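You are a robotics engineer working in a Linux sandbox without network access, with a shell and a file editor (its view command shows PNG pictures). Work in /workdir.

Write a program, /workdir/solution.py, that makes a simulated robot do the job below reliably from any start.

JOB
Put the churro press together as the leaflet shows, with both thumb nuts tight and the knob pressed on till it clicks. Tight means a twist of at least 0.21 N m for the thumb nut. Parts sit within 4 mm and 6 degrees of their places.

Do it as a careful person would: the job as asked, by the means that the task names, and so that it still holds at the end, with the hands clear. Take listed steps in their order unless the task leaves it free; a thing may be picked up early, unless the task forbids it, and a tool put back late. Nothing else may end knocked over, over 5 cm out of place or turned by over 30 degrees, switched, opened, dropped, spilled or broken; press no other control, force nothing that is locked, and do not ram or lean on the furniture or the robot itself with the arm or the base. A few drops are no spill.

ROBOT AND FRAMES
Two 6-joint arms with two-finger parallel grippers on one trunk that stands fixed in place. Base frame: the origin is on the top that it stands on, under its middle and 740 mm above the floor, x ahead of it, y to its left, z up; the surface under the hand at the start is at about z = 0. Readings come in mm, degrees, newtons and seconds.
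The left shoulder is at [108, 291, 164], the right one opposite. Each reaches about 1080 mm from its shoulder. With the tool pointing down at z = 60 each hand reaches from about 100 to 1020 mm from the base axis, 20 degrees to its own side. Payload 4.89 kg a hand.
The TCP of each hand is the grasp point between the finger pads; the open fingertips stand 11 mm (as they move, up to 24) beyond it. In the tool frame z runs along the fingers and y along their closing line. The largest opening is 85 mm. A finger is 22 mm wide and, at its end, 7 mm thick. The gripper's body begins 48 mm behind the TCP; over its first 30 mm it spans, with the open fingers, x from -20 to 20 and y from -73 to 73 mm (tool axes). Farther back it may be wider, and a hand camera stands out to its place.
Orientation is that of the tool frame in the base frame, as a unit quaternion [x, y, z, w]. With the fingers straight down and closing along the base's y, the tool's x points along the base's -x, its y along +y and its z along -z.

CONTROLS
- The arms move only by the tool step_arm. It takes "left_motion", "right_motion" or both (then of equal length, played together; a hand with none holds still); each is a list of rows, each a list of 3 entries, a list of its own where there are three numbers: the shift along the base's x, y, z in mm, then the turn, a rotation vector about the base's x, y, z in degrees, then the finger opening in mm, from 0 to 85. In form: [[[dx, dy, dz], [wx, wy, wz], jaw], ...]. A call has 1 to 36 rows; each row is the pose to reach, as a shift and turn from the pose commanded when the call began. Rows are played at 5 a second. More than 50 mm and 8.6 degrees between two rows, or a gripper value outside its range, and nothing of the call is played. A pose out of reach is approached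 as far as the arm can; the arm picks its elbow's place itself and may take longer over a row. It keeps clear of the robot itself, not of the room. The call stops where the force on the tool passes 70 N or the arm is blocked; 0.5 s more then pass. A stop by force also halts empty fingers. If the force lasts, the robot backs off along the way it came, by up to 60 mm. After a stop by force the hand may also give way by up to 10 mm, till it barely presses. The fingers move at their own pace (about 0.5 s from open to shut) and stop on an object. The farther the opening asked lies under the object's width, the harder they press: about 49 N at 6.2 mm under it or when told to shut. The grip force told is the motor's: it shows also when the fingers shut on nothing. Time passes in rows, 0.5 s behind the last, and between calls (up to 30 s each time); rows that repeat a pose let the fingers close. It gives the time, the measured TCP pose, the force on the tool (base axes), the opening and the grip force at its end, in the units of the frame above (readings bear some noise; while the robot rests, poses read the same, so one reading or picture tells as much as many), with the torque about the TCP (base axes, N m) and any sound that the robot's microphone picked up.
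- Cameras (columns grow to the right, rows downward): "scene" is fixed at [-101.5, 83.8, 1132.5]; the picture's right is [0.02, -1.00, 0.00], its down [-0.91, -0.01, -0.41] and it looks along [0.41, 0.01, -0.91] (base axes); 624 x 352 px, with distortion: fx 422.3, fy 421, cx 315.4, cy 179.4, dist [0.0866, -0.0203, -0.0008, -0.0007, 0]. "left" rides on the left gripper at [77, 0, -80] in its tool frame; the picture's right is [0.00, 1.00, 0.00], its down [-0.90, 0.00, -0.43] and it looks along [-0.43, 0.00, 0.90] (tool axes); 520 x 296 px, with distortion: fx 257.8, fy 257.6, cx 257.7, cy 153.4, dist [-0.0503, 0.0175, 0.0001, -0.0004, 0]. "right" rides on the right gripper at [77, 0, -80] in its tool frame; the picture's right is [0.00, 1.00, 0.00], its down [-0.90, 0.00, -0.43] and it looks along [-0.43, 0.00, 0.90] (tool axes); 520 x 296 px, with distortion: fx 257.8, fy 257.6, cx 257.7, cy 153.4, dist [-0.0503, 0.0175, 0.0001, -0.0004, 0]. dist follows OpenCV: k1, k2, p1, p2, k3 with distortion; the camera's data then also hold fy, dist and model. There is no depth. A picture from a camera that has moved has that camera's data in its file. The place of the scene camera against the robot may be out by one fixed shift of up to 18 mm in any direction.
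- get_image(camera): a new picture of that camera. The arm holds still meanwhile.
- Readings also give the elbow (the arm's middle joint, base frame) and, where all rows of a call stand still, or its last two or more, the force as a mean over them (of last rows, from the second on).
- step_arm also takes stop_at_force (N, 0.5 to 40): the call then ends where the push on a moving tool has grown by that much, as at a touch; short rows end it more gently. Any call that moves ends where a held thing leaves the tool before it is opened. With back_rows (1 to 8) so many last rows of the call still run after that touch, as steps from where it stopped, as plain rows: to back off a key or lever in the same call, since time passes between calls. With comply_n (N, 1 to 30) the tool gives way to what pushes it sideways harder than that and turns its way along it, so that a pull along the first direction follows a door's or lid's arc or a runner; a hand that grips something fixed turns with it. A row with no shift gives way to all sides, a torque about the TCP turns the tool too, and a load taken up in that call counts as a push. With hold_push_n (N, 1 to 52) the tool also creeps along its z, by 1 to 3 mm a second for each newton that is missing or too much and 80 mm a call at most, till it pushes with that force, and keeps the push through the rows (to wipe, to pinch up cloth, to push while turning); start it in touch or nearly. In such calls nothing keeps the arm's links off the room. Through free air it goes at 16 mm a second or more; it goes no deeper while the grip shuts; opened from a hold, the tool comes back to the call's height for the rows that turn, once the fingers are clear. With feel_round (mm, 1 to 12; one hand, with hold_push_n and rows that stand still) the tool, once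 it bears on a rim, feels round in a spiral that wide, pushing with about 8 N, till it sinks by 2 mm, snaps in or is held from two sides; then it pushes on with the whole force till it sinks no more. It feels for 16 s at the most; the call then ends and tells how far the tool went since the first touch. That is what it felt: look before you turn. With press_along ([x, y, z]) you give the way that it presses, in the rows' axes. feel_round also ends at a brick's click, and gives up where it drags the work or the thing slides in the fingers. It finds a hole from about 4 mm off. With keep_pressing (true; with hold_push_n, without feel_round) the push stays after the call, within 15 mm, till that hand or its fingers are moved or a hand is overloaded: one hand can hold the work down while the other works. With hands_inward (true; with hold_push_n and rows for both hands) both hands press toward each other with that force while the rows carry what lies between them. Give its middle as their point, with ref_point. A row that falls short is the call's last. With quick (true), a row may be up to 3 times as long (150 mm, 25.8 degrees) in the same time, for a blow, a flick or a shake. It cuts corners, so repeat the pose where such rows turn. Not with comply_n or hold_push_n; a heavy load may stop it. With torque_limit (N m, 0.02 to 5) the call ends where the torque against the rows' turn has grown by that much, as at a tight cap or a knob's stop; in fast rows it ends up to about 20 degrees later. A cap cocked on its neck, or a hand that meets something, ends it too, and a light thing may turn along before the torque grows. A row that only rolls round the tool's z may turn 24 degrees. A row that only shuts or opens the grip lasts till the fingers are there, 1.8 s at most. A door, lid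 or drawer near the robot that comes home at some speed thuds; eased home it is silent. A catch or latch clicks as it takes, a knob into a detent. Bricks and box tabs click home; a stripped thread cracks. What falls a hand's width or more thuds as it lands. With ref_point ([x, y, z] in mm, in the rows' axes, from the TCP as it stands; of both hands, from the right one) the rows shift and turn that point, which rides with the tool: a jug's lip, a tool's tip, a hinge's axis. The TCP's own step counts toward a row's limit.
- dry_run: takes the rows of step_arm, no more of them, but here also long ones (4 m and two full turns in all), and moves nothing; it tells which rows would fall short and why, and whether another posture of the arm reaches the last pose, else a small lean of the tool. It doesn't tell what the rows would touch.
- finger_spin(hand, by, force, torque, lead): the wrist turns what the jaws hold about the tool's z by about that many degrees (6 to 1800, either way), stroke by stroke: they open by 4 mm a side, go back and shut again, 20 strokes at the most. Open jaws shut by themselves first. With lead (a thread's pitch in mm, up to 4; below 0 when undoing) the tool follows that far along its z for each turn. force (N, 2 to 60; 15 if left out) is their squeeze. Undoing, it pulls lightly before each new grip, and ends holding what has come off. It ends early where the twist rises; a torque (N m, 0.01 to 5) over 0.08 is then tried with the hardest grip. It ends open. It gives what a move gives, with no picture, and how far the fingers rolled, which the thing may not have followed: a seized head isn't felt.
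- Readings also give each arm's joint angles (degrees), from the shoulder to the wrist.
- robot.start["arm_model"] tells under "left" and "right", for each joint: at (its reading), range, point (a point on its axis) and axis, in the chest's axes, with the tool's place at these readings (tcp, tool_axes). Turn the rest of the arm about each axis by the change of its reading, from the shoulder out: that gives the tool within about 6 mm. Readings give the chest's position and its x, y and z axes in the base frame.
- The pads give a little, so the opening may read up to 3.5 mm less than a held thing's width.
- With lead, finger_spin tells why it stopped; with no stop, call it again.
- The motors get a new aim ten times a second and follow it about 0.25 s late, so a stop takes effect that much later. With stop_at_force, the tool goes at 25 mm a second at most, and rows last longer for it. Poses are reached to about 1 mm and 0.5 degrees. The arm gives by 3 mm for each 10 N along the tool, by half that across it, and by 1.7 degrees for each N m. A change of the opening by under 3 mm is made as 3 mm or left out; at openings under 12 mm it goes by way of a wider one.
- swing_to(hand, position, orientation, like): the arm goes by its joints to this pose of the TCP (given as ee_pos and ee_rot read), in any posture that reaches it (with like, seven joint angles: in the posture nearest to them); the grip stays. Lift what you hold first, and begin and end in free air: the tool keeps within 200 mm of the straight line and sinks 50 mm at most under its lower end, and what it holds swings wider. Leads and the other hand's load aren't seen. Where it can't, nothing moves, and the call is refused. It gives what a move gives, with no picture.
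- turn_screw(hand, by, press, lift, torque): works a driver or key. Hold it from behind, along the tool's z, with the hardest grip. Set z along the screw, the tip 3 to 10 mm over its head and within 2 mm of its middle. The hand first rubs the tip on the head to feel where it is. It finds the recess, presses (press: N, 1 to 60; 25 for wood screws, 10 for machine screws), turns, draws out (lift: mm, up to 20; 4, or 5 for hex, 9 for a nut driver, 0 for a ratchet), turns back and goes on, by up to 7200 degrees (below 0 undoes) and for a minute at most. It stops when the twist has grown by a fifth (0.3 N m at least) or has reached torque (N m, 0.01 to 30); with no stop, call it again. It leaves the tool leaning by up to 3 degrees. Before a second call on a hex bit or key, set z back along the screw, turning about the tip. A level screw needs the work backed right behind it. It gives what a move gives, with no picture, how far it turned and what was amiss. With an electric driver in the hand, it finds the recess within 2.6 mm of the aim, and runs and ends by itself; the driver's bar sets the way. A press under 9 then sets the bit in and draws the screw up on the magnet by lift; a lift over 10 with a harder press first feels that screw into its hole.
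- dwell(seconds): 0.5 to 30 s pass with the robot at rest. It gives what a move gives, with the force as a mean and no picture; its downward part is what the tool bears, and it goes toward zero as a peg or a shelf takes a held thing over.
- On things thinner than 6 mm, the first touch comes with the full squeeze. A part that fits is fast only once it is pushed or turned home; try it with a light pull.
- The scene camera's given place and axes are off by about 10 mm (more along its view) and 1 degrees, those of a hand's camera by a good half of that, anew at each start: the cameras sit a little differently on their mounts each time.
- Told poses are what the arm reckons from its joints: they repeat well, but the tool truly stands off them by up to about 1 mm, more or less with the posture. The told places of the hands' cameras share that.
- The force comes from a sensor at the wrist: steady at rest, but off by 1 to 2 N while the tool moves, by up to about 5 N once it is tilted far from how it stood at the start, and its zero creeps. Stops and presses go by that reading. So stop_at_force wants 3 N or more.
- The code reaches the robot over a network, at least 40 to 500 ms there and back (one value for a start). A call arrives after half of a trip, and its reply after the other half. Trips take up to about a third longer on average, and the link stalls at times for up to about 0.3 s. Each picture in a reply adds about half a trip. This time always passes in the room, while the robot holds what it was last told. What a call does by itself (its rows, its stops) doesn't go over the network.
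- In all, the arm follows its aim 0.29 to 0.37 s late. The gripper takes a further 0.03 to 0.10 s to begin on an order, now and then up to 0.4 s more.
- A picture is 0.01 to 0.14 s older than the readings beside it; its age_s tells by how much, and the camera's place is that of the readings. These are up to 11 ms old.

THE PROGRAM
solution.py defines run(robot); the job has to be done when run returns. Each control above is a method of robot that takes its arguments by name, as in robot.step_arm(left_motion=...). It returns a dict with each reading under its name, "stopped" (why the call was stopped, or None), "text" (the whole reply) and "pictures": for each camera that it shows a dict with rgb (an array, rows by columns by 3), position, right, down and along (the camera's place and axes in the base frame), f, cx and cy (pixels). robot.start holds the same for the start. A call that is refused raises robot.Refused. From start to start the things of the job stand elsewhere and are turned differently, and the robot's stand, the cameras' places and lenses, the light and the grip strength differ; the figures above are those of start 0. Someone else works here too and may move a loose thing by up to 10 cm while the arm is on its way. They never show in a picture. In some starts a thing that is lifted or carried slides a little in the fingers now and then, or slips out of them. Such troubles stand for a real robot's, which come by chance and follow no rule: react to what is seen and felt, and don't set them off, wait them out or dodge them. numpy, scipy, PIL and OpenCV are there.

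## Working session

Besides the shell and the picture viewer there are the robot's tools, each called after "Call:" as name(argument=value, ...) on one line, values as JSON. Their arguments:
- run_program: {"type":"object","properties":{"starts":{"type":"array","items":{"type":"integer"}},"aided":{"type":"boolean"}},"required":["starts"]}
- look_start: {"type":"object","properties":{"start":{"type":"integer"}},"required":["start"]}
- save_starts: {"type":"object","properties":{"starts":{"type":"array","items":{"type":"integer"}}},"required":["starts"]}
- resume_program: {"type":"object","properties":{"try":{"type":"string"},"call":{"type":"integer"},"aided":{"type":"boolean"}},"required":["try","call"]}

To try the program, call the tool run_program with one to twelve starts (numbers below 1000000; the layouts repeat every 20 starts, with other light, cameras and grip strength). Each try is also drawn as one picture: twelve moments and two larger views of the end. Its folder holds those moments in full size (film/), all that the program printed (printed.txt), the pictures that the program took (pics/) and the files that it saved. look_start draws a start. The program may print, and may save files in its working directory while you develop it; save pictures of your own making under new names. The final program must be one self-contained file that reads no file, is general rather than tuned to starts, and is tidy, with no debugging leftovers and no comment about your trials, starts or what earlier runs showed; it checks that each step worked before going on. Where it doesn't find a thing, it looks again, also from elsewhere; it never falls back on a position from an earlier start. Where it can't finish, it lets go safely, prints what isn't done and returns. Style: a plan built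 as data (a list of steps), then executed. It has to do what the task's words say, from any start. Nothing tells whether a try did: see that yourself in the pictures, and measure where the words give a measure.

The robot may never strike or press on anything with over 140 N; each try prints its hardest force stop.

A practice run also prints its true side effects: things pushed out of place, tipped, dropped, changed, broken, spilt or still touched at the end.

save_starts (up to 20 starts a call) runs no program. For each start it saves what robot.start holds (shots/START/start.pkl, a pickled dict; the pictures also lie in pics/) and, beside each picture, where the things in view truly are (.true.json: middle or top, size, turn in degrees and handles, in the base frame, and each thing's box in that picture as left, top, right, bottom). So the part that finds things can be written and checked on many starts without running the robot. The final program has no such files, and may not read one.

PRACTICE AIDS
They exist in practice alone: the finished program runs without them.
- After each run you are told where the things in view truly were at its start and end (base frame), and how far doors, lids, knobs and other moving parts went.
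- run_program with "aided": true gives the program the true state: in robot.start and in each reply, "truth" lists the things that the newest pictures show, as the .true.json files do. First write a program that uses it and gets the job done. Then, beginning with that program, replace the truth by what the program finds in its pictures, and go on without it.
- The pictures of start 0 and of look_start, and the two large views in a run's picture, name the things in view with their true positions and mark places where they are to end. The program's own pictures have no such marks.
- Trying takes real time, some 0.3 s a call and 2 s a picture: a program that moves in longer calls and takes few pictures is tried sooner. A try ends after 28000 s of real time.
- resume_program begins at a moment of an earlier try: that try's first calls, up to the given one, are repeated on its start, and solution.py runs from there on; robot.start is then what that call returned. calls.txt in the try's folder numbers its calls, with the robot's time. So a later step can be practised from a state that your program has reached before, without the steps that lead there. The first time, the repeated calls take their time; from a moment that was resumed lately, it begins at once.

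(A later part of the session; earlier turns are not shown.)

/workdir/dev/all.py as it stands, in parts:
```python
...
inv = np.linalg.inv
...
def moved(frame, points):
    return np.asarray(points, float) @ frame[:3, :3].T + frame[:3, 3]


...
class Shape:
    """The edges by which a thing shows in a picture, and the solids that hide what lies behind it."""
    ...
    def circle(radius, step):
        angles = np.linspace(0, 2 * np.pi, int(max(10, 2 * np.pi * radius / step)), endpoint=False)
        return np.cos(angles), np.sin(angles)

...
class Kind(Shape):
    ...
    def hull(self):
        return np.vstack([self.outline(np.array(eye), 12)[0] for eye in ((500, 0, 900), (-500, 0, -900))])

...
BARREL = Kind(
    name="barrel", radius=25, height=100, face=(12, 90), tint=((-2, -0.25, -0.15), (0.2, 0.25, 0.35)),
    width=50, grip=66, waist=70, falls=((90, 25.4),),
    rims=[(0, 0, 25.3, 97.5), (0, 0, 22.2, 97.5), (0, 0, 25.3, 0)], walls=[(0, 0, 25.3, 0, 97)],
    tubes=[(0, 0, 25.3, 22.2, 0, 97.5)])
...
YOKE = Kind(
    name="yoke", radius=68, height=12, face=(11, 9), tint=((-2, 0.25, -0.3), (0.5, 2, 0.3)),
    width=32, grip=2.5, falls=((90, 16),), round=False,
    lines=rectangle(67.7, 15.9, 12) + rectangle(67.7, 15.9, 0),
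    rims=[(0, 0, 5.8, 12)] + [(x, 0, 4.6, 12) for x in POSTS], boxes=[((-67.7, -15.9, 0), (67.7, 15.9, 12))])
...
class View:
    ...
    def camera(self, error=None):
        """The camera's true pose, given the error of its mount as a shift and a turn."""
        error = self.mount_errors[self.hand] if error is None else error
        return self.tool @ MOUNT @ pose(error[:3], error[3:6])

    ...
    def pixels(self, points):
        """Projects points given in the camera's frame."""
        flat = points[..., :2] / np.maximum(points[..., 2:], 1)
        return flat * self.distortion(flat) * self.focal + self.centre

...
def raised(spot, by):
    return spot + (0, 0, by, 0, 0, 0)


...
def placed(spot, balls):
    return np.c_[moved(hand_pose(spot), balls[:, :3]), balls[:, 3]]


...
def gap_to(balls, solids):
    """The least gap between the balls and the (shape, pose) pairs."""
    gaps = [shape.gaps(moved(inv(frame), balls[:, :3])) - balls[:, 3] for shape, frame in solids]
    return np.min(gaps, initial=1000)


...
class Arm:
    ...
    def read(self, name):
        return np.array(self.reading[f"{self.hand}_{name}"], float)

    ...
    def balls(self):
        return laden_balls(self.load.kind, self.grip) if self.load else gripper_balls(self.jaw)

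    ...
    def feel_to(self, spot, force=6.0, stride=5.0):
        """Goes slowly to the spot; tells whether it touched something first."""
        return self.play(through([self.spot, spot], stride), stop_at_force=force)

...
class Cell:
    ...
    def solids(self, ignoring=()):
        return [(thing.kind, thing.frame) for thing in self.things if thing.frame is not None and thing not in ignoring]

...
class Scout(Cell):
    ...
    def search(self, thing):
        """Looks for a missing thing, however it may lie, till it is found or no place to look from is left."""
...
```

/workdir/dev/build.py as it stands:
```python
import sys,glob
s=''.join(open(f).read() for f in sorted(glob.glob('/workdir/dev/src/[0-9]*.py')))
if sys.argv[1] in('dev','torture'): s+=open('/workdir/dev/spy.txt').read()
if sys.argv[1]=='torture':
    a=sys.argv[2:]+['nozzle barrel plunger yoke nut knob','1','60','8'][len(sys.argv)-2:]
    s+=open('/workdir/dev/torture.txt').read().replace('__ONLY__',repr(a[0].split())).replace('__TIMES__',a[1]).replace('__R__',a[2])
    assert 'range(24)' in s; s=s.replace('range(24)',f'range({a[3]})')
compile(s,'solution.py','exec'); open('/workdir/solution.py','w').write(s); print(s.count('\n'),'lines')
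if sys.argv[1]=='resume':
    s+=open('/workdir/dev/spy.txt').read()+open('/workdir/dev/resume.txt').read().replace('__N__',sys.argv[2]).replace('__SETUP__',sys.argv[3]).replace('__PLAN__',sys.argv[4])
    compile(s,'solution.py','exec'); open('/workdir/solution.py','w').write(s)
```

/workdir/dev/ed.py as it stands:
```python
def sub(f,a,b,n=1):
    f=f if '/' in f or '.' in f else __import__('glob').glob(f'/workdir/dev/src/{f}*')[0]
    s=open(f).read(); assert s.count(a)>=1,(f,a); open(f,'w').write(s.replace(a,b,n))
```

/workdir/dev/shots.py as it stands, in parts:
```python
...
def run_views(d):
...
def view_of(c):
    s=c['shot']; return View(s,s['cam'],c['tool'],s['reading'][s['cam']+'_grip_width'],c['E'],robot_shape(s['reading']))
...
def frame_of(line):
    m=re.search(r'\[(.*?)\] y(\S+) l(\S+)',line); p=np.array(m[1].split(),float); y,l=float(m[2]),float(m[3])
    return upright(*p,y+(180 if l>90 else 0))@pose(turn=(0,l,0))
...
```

```bash
cd /workdir/dev; cat /workdir/work/mock5.txt | cut -c1-200 | grep -v " ok "; grep -c " ok " /workdir/work/mock5.txt; grep -v "pic \|   fit" /workdir/runs/036_start57/log.txt | sed -n 13,100p | cut -c1-170; grep -n "fell short" -B12 -A6 /workdir/runs/036_start58/log.txt | cut -c1-220
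```

```text
 1 Setback: the left arm has no clear way
 1 7 5 FAIL neither hand can get at the nozzle 449s c35 r372 p20 views10 calr5 zzle:rP DROP[235. 217.]l45y-86 seek1+0
 1 15 5 FAIL neither hand can get at the barrel 161s c135 r1739 p31 views10 calr5 zzle:r rrel:rP DROP[-177.  403.]l90y41 seek3+2 shove[-37.  15.]=[-156.  455.] seek1+1 shove[-28.  28.]=[-116.  495.] s
18
CALIBRATE left 5 [-0.3  3.6 -0.3 -0.4 -0.6  0.3] [309.8   0.8  -0.2] y90.1 l0.0 merit 0.62 n909 
CALIBRATE right 5 [-4.3  3.5 11.  -0.1 -0.3  0.5] [308.5   0.5   0.4] y90.1 l0.0 merit 0.68 n708 
FIND_STANDING 10 views
    - [309.8   0.8  -0.2] y90.1 l0.0
    - [585.5 -53.4   0. ] y89.2 l0.0
    wooden ring [192.2 137.1   0. ] y0.0 l0.0
    nozzle [240.6 150.2   0. ] y0.0 l0.0
    barrel [ 228.8 -110.8    0. ] y0.0 l0.0
    plunger [427.1  64.    0. ] y0.0 l0.0
    yoke [ 226.9 -236.8    0. ] y27.0 l0.0
    thumb nut [ 388.  -217.6    0. ] y0.0 l0.0
    thumb nut [416.6 -57.4   0. ] y0.0 l0.0
    knob [ 458.  -350.9    0. ] y0.0 l0.0 [28s]
PLAN nozzle left turn 15 slant 0 goal [309.8   0.8  69.5] y-54.9 l0.0 park 0 
  #23 76.6 l n9  [338.9, 22.6, 249.8] F [-1.1, 0.9, -0.4] T [-0.15, -0.15, -0.01] w 85.3 0.1  
  #25 81.0 l n14  [319.0, -17.2, 253.1] F [-0.9, 0.8, -0.4] T [-0.09, -0.08, -0.01] w 85.3 0.0  
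  #27 84.8 l n12  [247.6, 15.5, 241.8] F [-0.3, -0.4, -0.1] T [0.06, -0.06, 0.0] w 85.3 0.2  
  #29 88.9 l n14  [306.9, -6.7, 253.9] F [-0.8, 0.4, 0.0] T [-0.07, -0.13, 0.03] w 85.3 0.0  
  #31 93.8 l n17  [283.5, 25.7, 250.4] F [-1.1, -0.3, 0.5] T [0.03, -0.13, -0.01] w 85.3 0.0  
CALIBRATE left 5 [-0.1  3.6 -0.3 -0.5 -0.7  0.4] [309.5   0.7   0.3] y89.9 l0.0 merit 0.69 n2024 
PLAN nozzle left turn 15 slant 0 goal [309.8   0.8  69.5] y-54.9 l0.0 park 0 
  #33 99.8 l n2  [283.5, 25.8, 250.4] F [-0.9, -0.3, 0.3] T [0.03, -0.11, 0.0] w 74.5 0.1  
  #34 102.7 l n9  [240.9, 150.4, 234.9] F [-0.6, -0.4, 0.2] T [0.07, -0.09, 0.0] w 74.5 0.1  
   rec nozzle [239.8 150.    0. ] y0.0 l0.0 merit 0.69 n53
SIGHT nozzle err [ 0.8  1.  -2.5] tilt 16 yaw -7.0 
  #36 104.2 l n1  [240.1, 150.3, 235.0] F [-0.5, -0.5, -0.1] T [0.07, -0.08, 0.0] w 74.5 0.1  
  #37 112.4 l n36 {'stop_at_force': 6.0} [240.0, 149.5, 58.8] F [-1.1, 0.1, 0.6] T [-0.03, -0.16, 0.01] w 74.5 0.1  
  #38 113.8 l n2 {'stop_at_force': 6.0} [239.8, 149.7, 48.2] F [-0.9, -0.1, 0.1] T [0.0, -0.13, 0.01] w 74.5 0.0  
   rec nozzle [239.4 149.9   0. ] y0.0 l0.0 merit 0.60 n124
SIGHT nozzle err [ 0.4  0.9 -2.5] tilt 16 yaw -7.0 
  #40 115.4 l n1  [239.9, 149.6, 48.4] F [-1.0, 0.2, 0.1] T [-0.05, -0.15, 0.01] w 74.5 0.0  
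  #41 116.9 l n3 {'stop_at_force': 6.0} [240.1, 149.4, 38.1] F [-0.5, 0.0, 0.0] T [-0.02, -0.07, 0.02] w 74.5 0.1  
   rec nozzle [239.4 149.8   0. ] y0.0 l0.0 merit 0.61 n133
SIGHT nozzle err [ 0.4  0.8 -2.5] tilt 16 yaw -7.0 
  #43 118.6 l n1  [240.0, 149.4, 38.1] F [-0.4, -0.3, 0.1] T [0.03, -0.05, 0.02] w 74.5 0.1  
LOSE nozzle [239.4 149.8  11.5]
  #44 120.8 l n2  [239.9, 149.5, 38.1] F [-0.4, 0.1, -0.5] T [-0.05, -0.12, 0.0] w 49.6 59.5  
  #45 123.6 l n9 {'stop_at_force': 15} [239.5, 149.9, 83.1] F [-1.0, 0.1, -1.6] T [-0.03, -0.13, -0.01] w 49.6 59.7  
CHECK_GRIP [ -4.8   0.1 -35.8] y0.0 l15.7 nominal -38.2 lean 16 err [-1.3  0.6 -0.6] tilt 16 yaw -6.0 
INSERT nozzle into the cup, cone down -145
Setback: the nozzle has tipped in the fingers
CHECK_GRIP [ -4.8   0.1 -35.8] y0.0 l15.7 nominal -38.2 lean 16 err [-1.2  0.6 -0.6] tilt 16 yaw -6.0 
PUT_DOWN [309.2 240.8   0. ] y50.2 l0.0
  #48 128.4 l n8  [305.8, 237.3, 83.0] F [-0.4, 0.2, -1.1] T [-0.03, -0.04, -0.01] w 49.6 60.0  
  #49 130.4 l n4 {'stop_at_force': 6.0} [305.8, 237.1, 66.1] F [-0.5, 0.7, -0.9] T [-0.1, -0.04, -0.02] w 49.6 60.0  
CHECK_GRIP [ -4.7   0.1 -35.9] y0.0 l15.7 nominal -38.2 lean 0 err [-0.7  0.1 -0.2] tilt 0 yaw 29.0 
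  #51 132.6 l n1  [305.7, 237.1, 65.6] F [-0.7, 0.7, -0.3] T [-0.12, -0.04, -0.02] w 49.6 59.5  
  #52 136.2 l n31 {'stop_at_force': 5} [306.2, 237.0, 35.2] F [-0.4, 0.3, 0.6] T [0.01, -0.03, -0.01] w 49.6 59.5 stopped in row 14 (left hand): the force on the tool cha
  #53 137.7 l n2  [306.2, 237.0, 35.1] F [-0.3, 0.5, 0.6] T [-0.04, -0.01, -0.01] w 62.1 0.1  
  #54 139.4 l n4 {'stop_at_force': 12} [305.9, 236.8, 55.1] F [-0.7, 0.8, -0.2] T [-0.07, -0.09, -0.04] w 62.1 0.1  
  #55 147.7 l n36 {'stop_at_force': 12} [306.0, 236.9, 235.1] F [-0.4, 0.4, -0.1] T [-0.01, -0.04, -0.03] w 62.1 0.1  
PLAN nozzle left turn 300 slant 0 goal [309.8   0.8  69.5] y-124.9 l0.0 park 0 
  #56 150.3 l n2  [306.0, 236.9, 234.9] F [-0.2, 0.3, 0.1] T [-0.01, -0.01, -0.02] w 73.9 0.0  
  #57 153.5 l n11  [309.6, 241.2, 234.8] F [-0.4, -0.3, -0.2] T [0.05, -0.07, 0.0] w 73.9 0.0  
   rec nozzle [309.8 241.3   0. ] y50.2 l0.0 merit 0.79 n66
SIGHT nozzle err [-0.2  0.3 -0.5] tilt 0 yaw 30.0 
  #59 155.2 l n1  [309.7, 241.2, 234.8] F [-0.3, -0.2, 0.0] T [0.03, -0.05, 0.0] w 73.9 0.1  
  #60 163.3 l n36 {'stop_at_force': 6.0} [310.2, 241.0, 58.3] F [-0.8, 0.2, 0.4] T [-0.03, -0.12, 0.01] w 73.9 0.1  
  #61 164.7 l n2 {'stop_at_force': 6.0} [310.1, 241.1, 49.1] F [-0.8, -0.4, 0.1] T [0.04, -0.11, 0.0] w 73.9 0.0  
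   rec nozzle [312.7 236.9   0. ] y50.2 l0.0 merit 0.06 n154
LOSE nozzle [309.8 241.3  11.5]
Setback: the nozzle is not where it was
  #63 173.3 l n36 {'stop_at_force': 12} [309.5, 241.4, 228.7] F [-0.8, 0.2, 0.7] T [-0.03, -0.1, -0.01] w 73.9 0.0  
  #64 174.6 l n2 {'stop_at_force': 12} [309.5, 241.2, 238.9] F [-0.7, 0.5, -1.2] T [-0.07, -0.09, -0.02] w 73.9 0.1  
  #65 178.2 l n13  [327.4, 344.0, 300.0] F [-0.9, -0.4, 0.4] T [0.07, -0.13, 0.0] w 73.9 0.0  
  #67 182.2 l n13  [207.8, 259.1, 299.8] F [-0.2, -0.2, -0.1] T [0.02, -0.04, 0.0] w 73.9 0.1  
  #69 186.4 l n13  [292.7, 138.6, 300.2] F [-0.9, -0.3, 0.4] T [0.02, -0.12, -0.01] w 73.9 0.1  
   rec wooden ring [192.3 137.3   0. ] y0.0 l0.0 merit 0.81 n278
   rec barrel [ 229.  -110.3    0. ] y0.0 l0.0 merit 0.62 n46
   rec plunger [427.4  64.1   0. ] y0.0 l0.0 merit 0.65 n123
   rec yoke [ 226.9 -236.8    0. ] y27.0 l0.0 merit 0.38 n4
   rec thumb nut [ 387.4 -216.4    0. ] y0.0 l0.0 merit 0.46 n12
   rec thumb nut [416.9 -57.5   0. ] y0.0 l0.0 merit 0.66 n29
   rec knob [ 458.  -350.9    0. ] y0.0 l0.0 merit 0.00 n0
  #71 219.5 l n9  [271.4, 277.0, 123.6] F [-1.1, 0.0, 0.1] T [0.0, -0.14, 0.0] w 73.9 0.1  
  #73 222.4 l n7  [290.2, 297.7, 123.4] F [-1.5, -0.5, -0.1] T [0.04, -0.21, -0.02] w 73.9 0.0  
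  #75 226.7 l n14  [238.5, 277.3, 122.9] F [-0.7, 0.9, -0.4] T [-0.08, -0.09, -0.04] w 73.9 0.0  
   idn nozzle 3 views [255.5 308.8   0. ] y0.0 l0.0 merit 0.84 n294
FIND_LYING nozzle 3 views [255.5 308.8   0. ] y0.0 l0.0 err [-0.5 -0.2 -0.5] tilt 0 yaw 27.0 [50s]
PLAN nozzle right turn 60 slant 0 goal [309.8   0.8  69.5] y55.1 l0.0 park 13 
  #77 239.7 r n28  [289.1, 31.3, 250.0] F [0.3, -0.3, 0.4] T [0.03, 0.06, 0.01] w 85.3 0.0  
  #79 243.9 r n14  [328.8, 8.4, 253.2] F [-0.5, -0.7, 0.1] T [0.09, -0.05, 0.02] w 85.3 0.0  
  #81 247.7 r n12  [291.2, -61.1, 240.7] F [0.5, -0.6, 0.3] T [0.11, 0.07, 0.01] w 85.3 0.1  
  #83 252.0 r n14  [317.9, -3.1, 254.1] F [0.3, -0.1, 0.2] T [0.02, 0.02, 0.03] w 85.3 0.0  
  #85 256.9 r n17  [283.6, -25.4, 250.4] F [-0.1, -0.3, 0.2] T [0.04, -0.02, 0.01] w 85.3 0.0  
CALIBRATE right 5 [-3.9  3.3 11.1 -0.1 -0.4  0.7] [309.9   0.2   0.3] y90.0 l0.0 merit 0.71 n2067 
  #87 265.4 l n22 {'stop_at_force': 12} [238.5, 276.9, 232.9] F [-0.6, 0.4, -0.4] T [-0.03, -0.08, -0.03] w 73.9 0.1  
PLAN nozzle right turn 60 slant 0 goal [309.8   0.8  69.5] y55.1 l0.0 park 12 
513-   rec knob [ 229.4 -189.5    0. ] y0.0 l0.0 merit 0.86 n66
514-  #350 957.0 l n28  [202.0, -114.7, 116.0] F [-0.1, 0.0, -0.5] T [0.0, 0.02, 0.01] w 21.1 0.0  
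515-  #351 pic 80 left
516-  #352 961.6 l n15  [153.3, -87.2, 116.3] F [0.8, -0.1, -0.4] T [0.02, 0.12, -0.02] w 21.1 0.0  
517-  #353 pic 81 left
518-  #354 965.2 r n9  [52.8, -196.2, 499.7] F [-0.1, 0.1, -0.8] T [-0.02, -0.02, -0.01] w 20.3 0.1  
519-  #355 969.1 l n15  [144.4, -142.7, 116.1] F [-0.1, 0.5, -0.4] T [-0.07, 0.01, 0.0] w 21.1 0.0  
520-  #356 pic 82 left
521-   idn thumb nut 3 views [ 168.1 -118.6    0. ] y0.0 l0.0 merit 0.73 n211
522-FIND_LYING thumb nut 3 views [ 168.1 -118.6    0. ] y0.0 l0.0 err [ 0.1  0.4 -0.5] tilt 0 yaw -26.0 [15s]
523-PLAN thumb nut right turn 45 slant 0 goal [309.  102.3 199. ] y89.8 l0.0 park 21 
524-  #357 975.4 l n21  [77.5, 59.8, 115.7] F [-0.7, 0.7, -0.4] T [-0.1, -0.09, 0.0] w 21.1 0.1  {'left hand out of reach, approached as far as the arm can': "row 7 (row 7: the arm would meet the robot's body; short by 1
525:Setback: the left arm fell short
526-  #358 981.2 l n24 {'stop_at_force': 12} [77.5, 59.7, 236.2] F [-0.3, 0.7, -1.2] T [-0.09, -0.04, 0.0] w 21.1 0.1  
527-PLAN thumb nut right turn 75 slant 0 goal [309.  102.3 199. ] y89.8 l0.0 park 0 
528-  #359 983.7 r n2  [53.1, -195.9, 499.7] F [0.1, -0.2, -0.6] T [0.03, 0.01, -0.01] w 54.2 0.1  
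529-  #360 988.3 r n17  [168.0, -118.5, 234.3] F [0.1, 0.2, -0.4] T [-0.03, 0.0, 0.01] w 54.2 0.1  
530-  #361 pic 83 right
531-   rec thumb nut [ 167.8 -118.7    0. ] y0.0 l0.0 merit 0.91 n50
```

View /workdir/runs/036_start57/film.png

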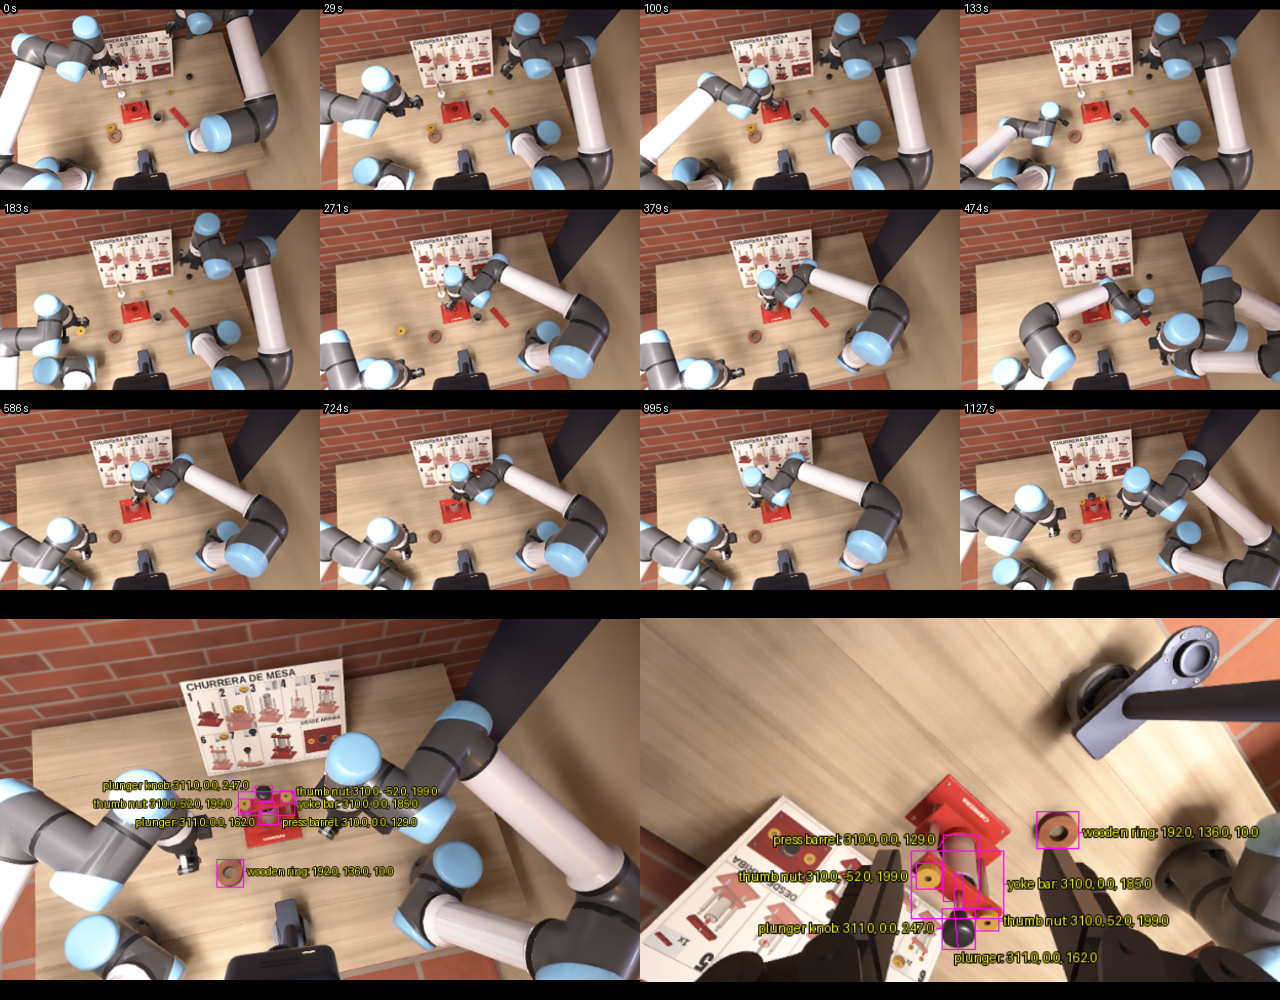

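```bash
cd /workdir/runs; echo tilts; grep -h "^INSPECT.*fixed True" 03[1-6]_*/log.txt | sed -E 's/^INSPECT ([a-z ]+) \[.*tilt ([0-9]+).*/\1 \2/' | grep -v INSPECT | sort | uniq -c; echo sounds; grep -oh "'heard': '[^']*'" 03[16]_*/log.txt | sort | uniq -c; grep -H "^INSPECT.*fixed True.*tilt 1[0-9][0-9]" 0*/log.txt | cut -c1-150; grep -H "FIND_LYING \(barrel\|yoke\)" 0[23]*/log.txt | sed -E 's/:FIND_LYING/ /; s/[0-9]+ views.*(tilt [0-9]+).*/\1/' | grep "tilt \(9\|8\|1[0-9][0-9]\)" | cut -c1-80 | head -30
```

```text
tilts
     26 barrel 0
      1 barrel 180
     24 knob 0
     35 nozzle 0
     25 plunger 0
     50 thumb nut 0
     23 yoke 0
      2 yoke 180
sounds
     22 'heard': 'snap'
      5 'heard': 'thud'
029_start16/log.txt:INSPECT yoke [138.9  49.6 179.5] y90.6 l0.0 fixed True err [-1.1 -0.4  0.5] tilt 180 yaw 90.0 
029_start17/log.txt:INSPECT barrel [309.   -0.5  79.6] y89.9 l0.0 fixed True err [-0.   0.5  0.6] tilt 180 yaw 111.0 
029_start17/log.txt:INSPECT yoke [309.4   0.4 179.6] y89.8 l0.0 fixed True err [-0.6 -0.6  0.6] tilt 180 yaw 90.0 
031_start31/log.txt:INSPECT yoke [259.4 150.2 179.6] y89.8 l0.0 fixed True err [-0.6  0.2  0.6] tilt 180 yaw 90.0 
035_start48/log.txt:INSPECT barrel [260.9  50.2  80. ] y90.1 l0.0 fixed True err [-0.1 -0.8  1. ] tilt 180 yaw -92.0 
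035_start48/log.txt:INSPECT yoke [261.   49.6 179.5] y90.1 l0.0 fixed True err [-0.  -0.4  0.5] tilt 180 yaw 90.0 
027_start1/log.txt  barrel tilt 90
027_start1/log.txt  barrel tilt 90
027_start1/log.txt  barrel tilt 90
027_start1/log.txt  barrel tilt 90
027_start1/log.txt  barrel tilt 90
029_start12/log.txt  barrel tilt 90
029_start12/log.txt  barrel tilt 90
029_start12/log.txt  barrel tilt 90
029_start12/log.txt  barrel tilt 90
029_start13/log.txt  barrel tilt 90
029_start13/log.txt  barrel tilt 90
029_start13/log.txt  barrel tilt 90
029_start13/log.txt  barrel tilt 90
029_start13/log.txt  barrel tilt 90
029_start13/log.txt  barrel tilt 90
029_start13/log.txt  barrel tilt 90
029_start14/log.txt  barrel tilt 90
029_start14/log.txt  barrel tilt 90
029_start15/log.txt  barrel tilt 90
029_start15/log.txt  barrel tilt 90
029_start16/log.txt  yoke tilt 90
029_start17/log.txt  barrel tilt 90
029_start17/log.txt  barrel tilt 90
029_start17/log.txt  yoke tilt 180
029_start19/log.txt  barrel tilt 90
029_start19/log.txt  barrel tilt 90
029_start19/log.txt  barrel tilt 90
031_start31/log.txt  yoke tilt 180
031_start31/log.txt  yoke tilt 180
031_start31/log.txt  yoke tilt 180
```

```bash
cd /workdir/runs; for d in 036_*; do python3 - $d <<'E'
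import re,sys
L=open(sys.argv[1]+'/log.txt').read().split('\n'); out=[]
for i,l in enumerate(L):
    if l.startswith('Done') and 'nut' in l:
        j=i
        while not re.search(r' n1  .* w 2\d\.\d \d\d',L[j]): j-=1
        T=[]
        while re.search(r' n1  ',L[j]): T.append(float(re.search(r'T \[.*?, .*?, (.*?)\]',L[j])[1])); g=L[j].split(' w ')[1].split()[1]; j-=1
        out.append(f'{T[:4][::-1]} n{len(T)} grip {g}')
print(sys.argv[1][4:],*out)
E
done
```

```text
start52 [0.23, 0.3, 0.43, 0.53] n4 grip 38.4 [0.29, 0.34, 0.38, 0.47] n9 grip 34.3
start53 [0.17, 0.4, 0.47, 0.57] n13 grip 41.4 [0.23, 0.35, 0.39, 0.33] n4 grip 42.2
start54 [0.41, 0.5, 0.58] n3 grip 60.8 [0.25, 0.3, 0.4, 0.49] n7 grip 50.5
start55 [0.22, 0.29, 0.38, 0.43] n7 grip 35.0 [0.23, 0.32, 0.38, 0.43] n6 grip 35.4
start56 [0.27, 0.35, 0.39, 0.49] n8 grip 42.2 [0.27, 0.31, 0.41, 0.5] n6 grip 42.1
start57 [0.16, 0.26, 0.37, 0.48] n6 grip 60.6 [0.26, 0.32, 0.4, 0.45] n7 grip 58.9
start58 [0.16, 0.31, 0.36, 0.47] n7 grip 37.7 [0.05, 0.22, 0.34, 0.45] n10 grip 44.4
start59 [0.14, 0.3, 0.36, 0.47] n4 grip 40.5 [0.23, 0.31, 0.39, 0.45] n8 grip 40.8
start60 [0.35, 0.42, 0.51] n3 grip 42.0 [0.22, 0.26, 0.37, 0.43] n5 grip 42.0
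start61 [0.44, 0.48, 0.4] n3 grip 32.2 [0.26, 0.34, 0.41, 0.47] n9 grip 34.2
start62 [0.07, 0.27, 0.38, 0.48] n11 grip 35.2 [0.25, 0.38, 0.41, 0.41] n12 grip 35.6
start63 [0.33, 0.46, 0.43] n3 grip 49.8 [0.29, 0.46, 0.55] n3 grip 48.8
```

```bash
cd /workdir/dev; cat > tf.py <<'E'
from shots import *
ims=[]
def crops(run,name,kind,want,n=2):
    V=run_views(run); out=[]
    for c in V:
        ls=[l for l in c['lines'] if l.startswith('SIGHT '+name) and f'tilt {want} ' in l]
        rs=[l for l in c['lines'] if l.strip().startswith('rec '+name)]
        if ls and rs:
            v=view_of(c); f=frame_of(rs[0]); uv=v.pixels(moved(inv(v.camera())@f,kind.hull())); lo=np.maximum(uv.min(0)-10,0).astype(int); hi=(uv.max(0)+10).astype(int)
            im=c['shot']['rgb'][lo[1]:hi[1],lo[0]:hi[0],::-1]; s=300/max(im.shape[:2]); im=cv2.resize(im,None,fx=s,fy=s,interpolation=cv2.INTER_CUBIC)
            b=np.zeros((305,305,3),np.uint8); b[:im.shape[0],:im.shape[1]]=im; cv2.putText(b,f'{name} {want}',(5,295),0,0.7,(0,255,0),2); out.append(b)
    return out
r=[]
for run,name,kind,want in (('035_start48','barrel',BARREL,0),('035_start48','barrel',BARREL,180),('035_start48','barrel',BARREL,90),('031_start31','yoke',YOKE,0),('031_start31','yoke',YOKE,180)):
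    c=crops(run,name,kind,want); print(len(c)); r+=c[1:3] if name=='yoke' or want==90 else c[1:2]
while len(r)%4: r.append(np.zeros_like(r[0]))
cv2.imwrite(M,np.vstack([np.hstack(r[i:i+4]) for i in range(0,len(r),4)]))
E
OMP_NUM_THREADS=1 python tf.py; ls /workdir/work/*.png | head -40
```

```text
3
6
15
3
6
/workdir/work/leaf.png
/workdir/work/m.png
/workdir/work/m0.png
/workdir/work/m1.png
/workdir/work/m2.png
/workdir/work/m3.png
```

View /workdir/work/m.png

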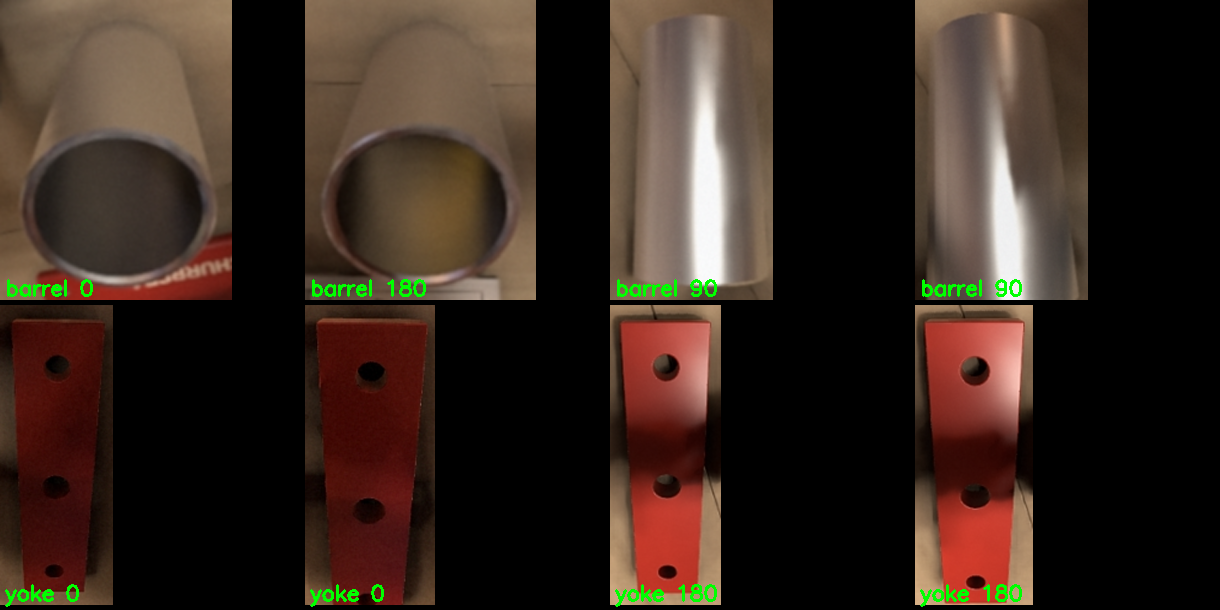

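```bash
cd /workdir/dev; python - <<'E'
from ed import sub
sub('40','''            aside = [arm.spot + (*way, -2, 0, 0, 0) for way in 20 * np.transpose(Shape.circle(16, 2 * np.pi))]
            arm.feel_to(max(aside, key=lambda spot: gap_to(placed(raised(spot, 15), arm.balls()), self.solids())))
''','''            asides = [arm.spot + (*way, -2, 0, 0, 0) for way in 20 * np.transpose(Shape.circle(16, 2 * np.pi))]
            arm.feel_to(max(asides, key=lambda aside: gap_to(placed(raised(aside, 15), arm.balls()), self.solids())))
''')
E
awk 'length>120' src/*.py; python build.py dev
```

```text
1938 lines
```

Call:
run_program(starts=[64,65,66,67,68,69,70,71,72,73,74,75], aided=true)

```text
start 64: the program ran to its end; ended at 1362 s after 562 calls; force stops 0; side effects: none; picture: runs/037_start64/film.png
truly, at the start (base frame, mm): star nozzle middle [243.0, 123.0, 12.0], turned -93.0 degrees; press barrel middle [426.0, 467.0, 50.0], turned 60.0 degrees; plunger middle [515.0, 181.0, 83.0], turned -139.0 degrees; yoke bar middle [187.0, -311.0, 6.0], turned -161.0 degrees; thumb nut middle [254.0, -105.0, 8.0], turned -11.0 degrees; thumb nut middle [459.0, -112.0, 8.0], turned -125.0 degrees; plunger knob middle [390.0, -200.0, 17.0], turned -118.0 degrees; leaflet middle [664.0, 0.0, 133.0], turned -92.0 degrees; wooden ring middle [280.0, 220.0, 10.0], turned -90.0 degrees
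truly, at the end (base frame, mm): press barrel middle [361.0, 50.0, 129.0], turned -22.0 degrees; plunger middle [360.0, 50.0, 162.0], turned -169.0 degrees; yoke bar middle [361.0, 49.0, 185.0], turned 90.0 degrees; thumb nut middle [360.0, 102.0, 199.0], turned 39.0 degrees; thumb nut middle [360.0, -2.0, 199.0], turned 171.0 degrees; plunger knob middle [360.0, 50.0, 247.0], turned -81.0 degrees
Setback: the barrel slipped out of the fingers
Setback: the barrel is not where it was
Setback: the knob slipped out of the fingers
 done 7

start 65: the program ran to its end; ended at 1331 s after 536 calls; force stops 0; side effects: none; picture: runs/037_start65/film.png
truly, at the start (base frame, mm): star nozzle middle [351.0, 528.0, 12.0], turned -1.0 degrees; press barrel middle [167.0, 170.0, 50.0], turned 152.0 degrees; plunger middle [166.0, 322.0, 83.0], turned -5.0 degrees; yoke bar middle [162.0, -97.0, 6.0], turned -70.0 degrees; thumb nut middle [202.0, -210.0, 8.0], turned 32.0 degrees; thumb nut middle [438.0, -10.0, 8.0], turned -60.0 degrees; plunger knob middle [197.0, 82.0, 17.0], turned 13.0 degrees; wooden ring middle [280.0, 270.0, 10.0], turned -90.0 degrees; leaflet middle [643.0, 100.0, 133.0], turned -95.0 degrees
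truly, at the end (base frame, mm): press barrel middle [360.0, 100.0, 129.0], turned 127.0 degrees; plunger middle [360.0, 100.0, 162.0], turned -68.0 degrees; yoke bar middle [360.0, 99.0, 185.0], turned -90.0 degrees; thumb nut middle [360.0, 48.0, 199.0], turned 4.0 degrees; thumb nut middle [360.0, 152.0, 199.0], turned -85.0 degrees; plunger knob middle [360.0, 100.0, 247.0], turned 13.0 degrees; wooden ring middle [279.0, 271.0, 10.0], turned -90.0 degrees
Setback: the nozzle is not where it was
Setback: the nozzle slipped out of the fingers
 done 7

start 66: the program ran to its end; ended at 895 s after 410 calls; force stops 0; side effects: none; picture: runs/037_start66/film.png
truly, at the start (base frame, mm): star nozzle middle [87.0, 204.0, 12.0], turned -145.0 degrees; press barrel middle [215.0, 48.0, 50.0], turned 3.0 degrees; plunger middle [227.0, 411.0, 83.0], turned 6.0 degrees; yoke bar middle [352.0, -308.0, 6.0], turned -31.0 degrees; thumb nut middle [438.0, 87.0, 8.0], turned -154.0 degrees; thumb nut middle [213.0, -89.0, 8.0], turned 90.0 degrees; plunger knob middle [269.0, -148.0, 17.0], turned -6.0 degrees; leaflet middle [590.0, 87.0, 133.0], turned -90.0 degrees
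truly, at the end (base frame, mm): star nozzle middle [311.0, 101.0, 68.0], turned -170.0 degrees; press barrel middle [310.0, 101.0, 129.0], turned 19.0 degrees; plunger middle [311.0, 101.0, 162.0], turned -18.0 degrees; yoke bar middle [310.0, 100.0, 185.0], turned 90.0 degrees; thumb nut middle [310.0, 152.0, 199.0], turned -119.0 degrees; thumb nut middle [310.0, 48.0, 199.0], turned 164.0 degrees; plunger knob middle [311.0, 101.0, 247.0], turned 9.0 degrees; wooden ring middle [230.0, 270.0, 10.0], turned -90.0 degrees
 done 7

start 67: the program ran to its end; ended at 817 s after 404 calls; force stops 0; side effects: none; picture: runs/037_start67/film.png
truly, at the start (base frame, mm): star nozzle middle [46.0, 212.0, 12.0], turned 68.0 degrees; press barrel middle [148.0, 154.0, 50.0], turned -107.0 degrees; plunger middle [251.0, 350.0, 83.0], turned 148.0 degrees; yoke bar middle [315.0, -125.0, 6.0], turned 34.0 degrees; thumb nut middle [398.0, 6.0, 8.0], turned 69.0 degrees; thumb nut middle [534.0, -64.0, 8.0], turned -7.0 degrees; plunger knob middle [218.0, -30.0, 17.0], turned -27.0 degrees; leaflet middle [610.0, 195.0, 133.0], turned -87.0 degrees
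truly, at the end (base frame, mm): press barrel middle [310.0, 100.0, 129.0], turned -127.0 degrees; plunger middle [311.0, 100.0, 162.0], turned 133.0 degrees; yoke bar middle [310.0, 100.0, 185.0], turned 90.0 degrees; thumb nut middle [310.0, 152.0, 199.0], turned 12.0 degrees; thumb nut middle [310.0, 48.0, 199.0], turned -26.0 degrees; plunger knob middle [311.0, 100.0, 247.0], turned -27.0 degrees; wooden ring middle [230.0, 270.0, 10.0], turned -90.0 degrees
 done 7

start 68: the program ran to its end; ended at 986 s after 406 calls; force stops 0; side effects: none; picture: runs/037_start68/film.png
truly, at the start (base frame, mm): star nozzle middle [328.0, 264.0, 12.0], turned -127.0 degrees; press barrel middle [104.0, 47.0, 50.0], turned 149.0 degrees; plunger middle [408.0, 168.0, 83.0], turned 90.0 degrees; yoke bar middle [208.0, -193.0, 6.0], turned -89.0 degrees; thumb nut middle [337.0, -240.0, 8.0], turned 82.0 degrees; thumb nut middle [95.0, -97.0, 8.0], turned -113.0 degrees; plunger knob middle [288.0, -127.0, 17.0], turned 57.0 degrees; leaflet middle [550.0, 123.0, 133.0], turned -90.0 degrees
truly, at the end (base frame, mm): star nozzle middle [260.0, 50.0, 68.0], turned 176.0 degrees; press barrel middle [261.0, 50.0, 129.0], turned 110.0 degrees; plunger middle [261.0, 50.0, 162.0], turned 60.0 degrees; yoke bar middle [260.0, 49.0, 185.0], turned -91.0 degrees; thumb nut middle [260.0, -2.0, 199.0], turned 51.0 degrees; thumb nut middle [260.0, 102.0, 199.0], turned -91.0 degrees; plunger knob middle [261.0, 50.0, 247.0], turned 71.0 degrees
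 done 7

start 69: the program ran to its end; ended at 911 s after 418 calls; force stops 0; side effects: none; picture: runs/037_start69/film.png
truly, at the start (base frame, mm): star nozzle middle [429.0, 129.0, 12.0], turned -154.0 degrees; press barrel middle [183.0, 75.0, 50.0], turned 63.0 degrees; plunger middle [185.0, 190.0, 83.0], turned -93.0 degrees; yoke bar middle [416.0, -86.0, 6.0], turned -97.0 degrees; thumb nut middle [307.0, -221.0, 8.0], turned 129.0 degrees; thumb nut middle [322.0, -30.0, 8.0], turned -14.0 degrees; plunger knob middle [235.0, -42.0, 17.0], turned 171.0 degrees; leaflet middle [589.0, 44.0, 133.0], turned -87.0 degrees
truly, at the end (base frame, mm): press barrel middle [310.0, 100.0, 129.0], turned 53.0 degrees; plunger middle [310.0, 100.0, 162.0], turned -108.0 degrees; yoke bar middle [310.0, 100.0, 185.0], turned -90.0 degrees; thumb nut middle [310.0, 48.0, 199.0], turned 99.0 degrees; thumb nut middle [310.0, 152.0, 199.0], turned 8.0 degrees; plunger knob middle [310.0, 100.0, 247.0], turned 171.0 degrees
 done 7

start 70: the program ran to its end; ended at 992 s after 458 calls; force stops 0; side effects: none; picture: runs/037_start70/film.png
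truly, at the start (base frame, mm): star nozzle middle [217.0, -234.0, 12.0], turned 79.0 degrees; press barrel middle [202.0, 187.0, 50.0], turned 177.0 degrees; plunger middle [275.0, 316.0, 83.0], turned 176.0 degrees; yoke bar middle [375.0, -264.0, 6.0], turned -21.0 degrees; thumb nut middle [150.0, -130.0, 8.0], turned -97.0 degrees; thumb nut middle [417.0, -156.0, 8.0], turned -140.0 degrees; plunger knob middle [359.0, -427.0, 17.0], turned -115.0 degrees; leaflet middle [668.0, 43.0, 133.0], turned -91.0 degrees
truly, at the end (base frame, mm): press barrel middle [361.0, -51.0, 129.0], turned 156.0 degrees; plunger middle [361.0, -50.0, 162.0], turned 115.0 degrees; yoke bar middle [361.0, -49.0, 185.0], turned 90.0 degrees; thumb nut middle [360.0, 2.0, 199.0], turned -136.0 degrees; thumb nut middle [360.0, -102.0, 199.0], turned -175.0 degrees; plunger knob middle [361.0, -50.0, 247.0], turned -40.0 degrees; wooden ring middle [280.0, 120.0, 10.0], turned -90.0 degrees
Setback: the thumb nut slipped out of the fingers
 done 7

start 71: the program ran to its end; ended at 1240 s after 495 calls; force stops 0; side effects: none; picture: runs/037_start71/film.png
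truly, at the start (base frame, mm): star nozzle middle [360.0, 418.0, 12.0], turned -106.0 degrees; press barrel middle [117.0, 83.0, 50.0], turned -60.0 degrees; plunger middle [267.0, 305.0, 83.0], turned 49.0 degrees; yoke bar middle [411.0, 141.0, 6.0], turned 93.0 degrees; thumb nut middle [210.0, -126.0, 8.0], turned -158.0 degrees; thumb nut middle [353.0, -28.0, 8.0], turned -138.0 degrees; plunger knob middle [102.0, -7.0, 17.0], turned -78.0 degrees; leaflet middle [567.0, 191.0, 133.0], turned -93.0 degrees
truly, at the end (base frame, mm): press barrel middle [260.0, 150.0, 129.0], turned -55.0 degrees; plunger middle [260.0, 151.0, 162.0], turned -1.0 degrees; yoke bar middle [261.0, 150.0, 185.0], turned 90.0 degrees; thumb nut middle [260.0, 98.0, 199.0], turned 168.0 degrees; thumb nut middle [260.0, 202.0, 199.0], turned 167.0 degrees; plunger knob middle [260.0, 151.0, 247.0], turned 102.0 degrees
Setback: the nozzle slipped out of the fingers
 done 7

start 72: the program ran to its end; ended at 1407 s after 541 calls; force stops 0; side effects: none; picture: runs/037_start72/film.png
truly, at the start (base frame, mm): star nozzle middle [391.0, 416.0, 12.0], turned 94.0 degrees; press barrel middle [484.0, 107.0, 50.0], turned -154.0 degrees; plunger middle [423.0, 310.0, 83.0], turned 29.0 degrees; yoke bar middle [219.0, 26.0, 6.0], turned -82.0 degrees; thumb nut middle [449.0, -135.0, 8.0], turned 21.0 degrees; thumb nut middle [263.0, -156.0, 8.0], turned 59.0 degrees; plunger knob middle [387.0, -102.0, 17.0], turned -104.0 degrees; leaflet middle [670.0, 17.0, 133.0], turned -92.0 degrees; wooden ring middle [280.0, 220.0, 10.0], turned -90.0 degrees
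truly, at the end (base frame, mm): press barrel middle [360.0, 49.0, 129.0], turned -179.0 degrees; plunger middle [360.0, 49.0, 162.0], turned -16.0 degrees; yoke bar middle [359.0, 50.0, 185.0], turned -90.0 degrees; thumb nut middle [360.0, 102.0, 199.0], turned 151.0 degrees; thumb nut middle [360.0, -2.0, 199.0], turned 111.0 degrees; plunger knob middle [360.0, 49.0, 247.0], turned -103.0 degrees
Setback: the thumb nut slipped out of the fingers
Setback: the thumb nut slipped out of the fingers
Setback: the thumb nut is not where it was
 done 7

start 73: the program ran to its end; ended at 1751 s after 661 calls; force stops 0; side effects: none; picture: runs/037_start73/film.png
truly, at the start (base frame, mm): star nozzle middle [312.0, 232.0, 12.0], turned -72.0 degrees; press barrel middle [329.0, -7.0, 50.0], turned -62.0 degrees; plunger middle [192.0, 417.0, 83.0], turned 125.0 degrees; yoke bar middle [124.0, 56.0, 6.0], turned -130.0 degrees; thumb nut middle [183.0, -182.0, 8.0], turned 162.0 degrees; thumb nut middle [411.0, 152.0, 8.0], turned -179.0 degrees; plunger knob middle [245.0, -113.0, 17.0], turned 42.0 degrees; leaflet middle [555.0, 177.0, 133.0], turned -90.0 degrees
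truly, at the end (base frame, mm): press barrel middle [260.0, 100.0, 129.0], turned -42.0 degrees; plunger middle [260.0, 100.0, 162.0], turned -42.0 degrees; yoke bar middle [260.0, 100.0, 185.0], turned -90.0 degrees; thumb nut middle [260.0, 48.0, 199.0], turned 131.0 degrees; thumb nut middle [260.0, 152.0, 199.0], turned 98.0 degrees; plunger knob middle [260.0, 100.0, 247.0], turned 57.0 degrees; wooden ring middle [180.0, 270.0, 10.0], turned -90.0 degrees
Setback: the plunger slipped out of the fingers
Setback: the left hand touched something on its way down
Setback: the left hand touched something on its way down
Setback: the left hand touched something on its way down
Setback: the left hand touched something on its way down
Setback: the left hand touched something on its way down
Setback: the left hand touched something on its way down
Setback: the left hand touched something on its way down
Setback: the left hand touched something on its way down
Setback: the left hand touched something on its way down
Setback: the left hand touched something on its way down
Setback: the left hand touched something on its way down
Setback: the plunger slipped out of the fingers
Setback: the plunger slipped out of the fingers
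Setback: the plunger slipped out of the fingers
Setback: the plunger slipped out of the fingers
 done 7

start 74: the program ran to its end; ended at 931 s after 407 calls; force stops 0; side effects: none; picture: runs/037_start74/film.png
truly, at the start (base frame, mm): star nozzle middle [479.0, 180.0, 12.0], turned 93.0 degrees; press barrel middle [392.0, 230.0, 50.0], turned -15.0 degrees; plunger middle [362.0, 318.0, 83.0], turned 89.0 degrees; yoke bar middle [453.0, -88.0, 6.0], turned 120.0 degrees; thumb nut middle [308.0, -169.0, 8.0], turned -178.0 degrees; thumb nut middle [243.0, 70.0, 8.0], turned -139.0 degrees; plunger knob middle [273.0, -322.0, 17.0], turned 87.0 degrees; leaflet middle [663.0, 170.0, 133.0], turned -86.0 degrees; wooden ring middle [280.0, 270.0, 10.0], turned -90.0 degrees
truly, at the end (base frame, mm): press barrel middle [361.0, 99.0, 129.0], turned -175.0 degrees; plunger middle [360.0, 99.0, 162.0], turned 40.0 degrees; yoke bar middle [360.0, 99.0, 185.0], turned 90.0 degrees; thumb nut middle [360.0, 48.0, 199.0], turned 145.0 degrees; thumb nut middle [360.0, 152.0, 199.0], turned 163.0 degrees; plunger knob middle [360.0, 99.0, 247.0], turned 102.0 degrees; wooden ring middle [280.0, 270.0, 10.0], turned -90.0 degrees
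 done 7

start 75: the program ran to its end; ended at 1158 s after 464 calls; force stops 0; side effects: none; picture: runs/037_start75/film.png
truly, at the start (base frame, mm): star nozzle middle [374.0, -159.0, 12.0], turned -22.0 degrees; press barrel middle [334.0, 351.0, 50.0], turned -87.0 degrees; plunger middle [396.0, 128.0, 83.0], turned 45.0 degrees; yoke bar middle [121.0, 2.0, 6.0], turned -83.0 degrees; thumb nut middle [365.0, -295.0, 8.0], turned -3.0 degrees; thumb nut middle [156.0, -142.0, 8.0], turned 100.0 degrees; plunger knob middle [287.0, -422.0, 17.0], turned -109.0 degrees; leaflet middle [628.0, -47.0, 133.0], turned -88.0 degrees
truly, at the end (base frame, mm): press barrel middle [361.0, 0.0, 129.0], turned -92.0 degrees; plunger middle [361.0, 0.0, 162.0], turned 60.0 degrees; yoke bar middle [360.0, 1.0, 185.0], turned -90.0 degrees; thumb nut middle [360.0, -52.0, 199.0], turned 81.0 degrees; thumb nut middle [360.0, 52.0, 199.0], turned 137.0 degrees; plunger knob middle [361.0, 0.0, 247.0], turned -93.0 degrees; wooden ring middle [280.0, 170.0, 10.0], turned -90.0 degrees
Setback: the thumb nut is not where it was
Setback: the thumb nut slipped out of the fingers
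 done 7
```

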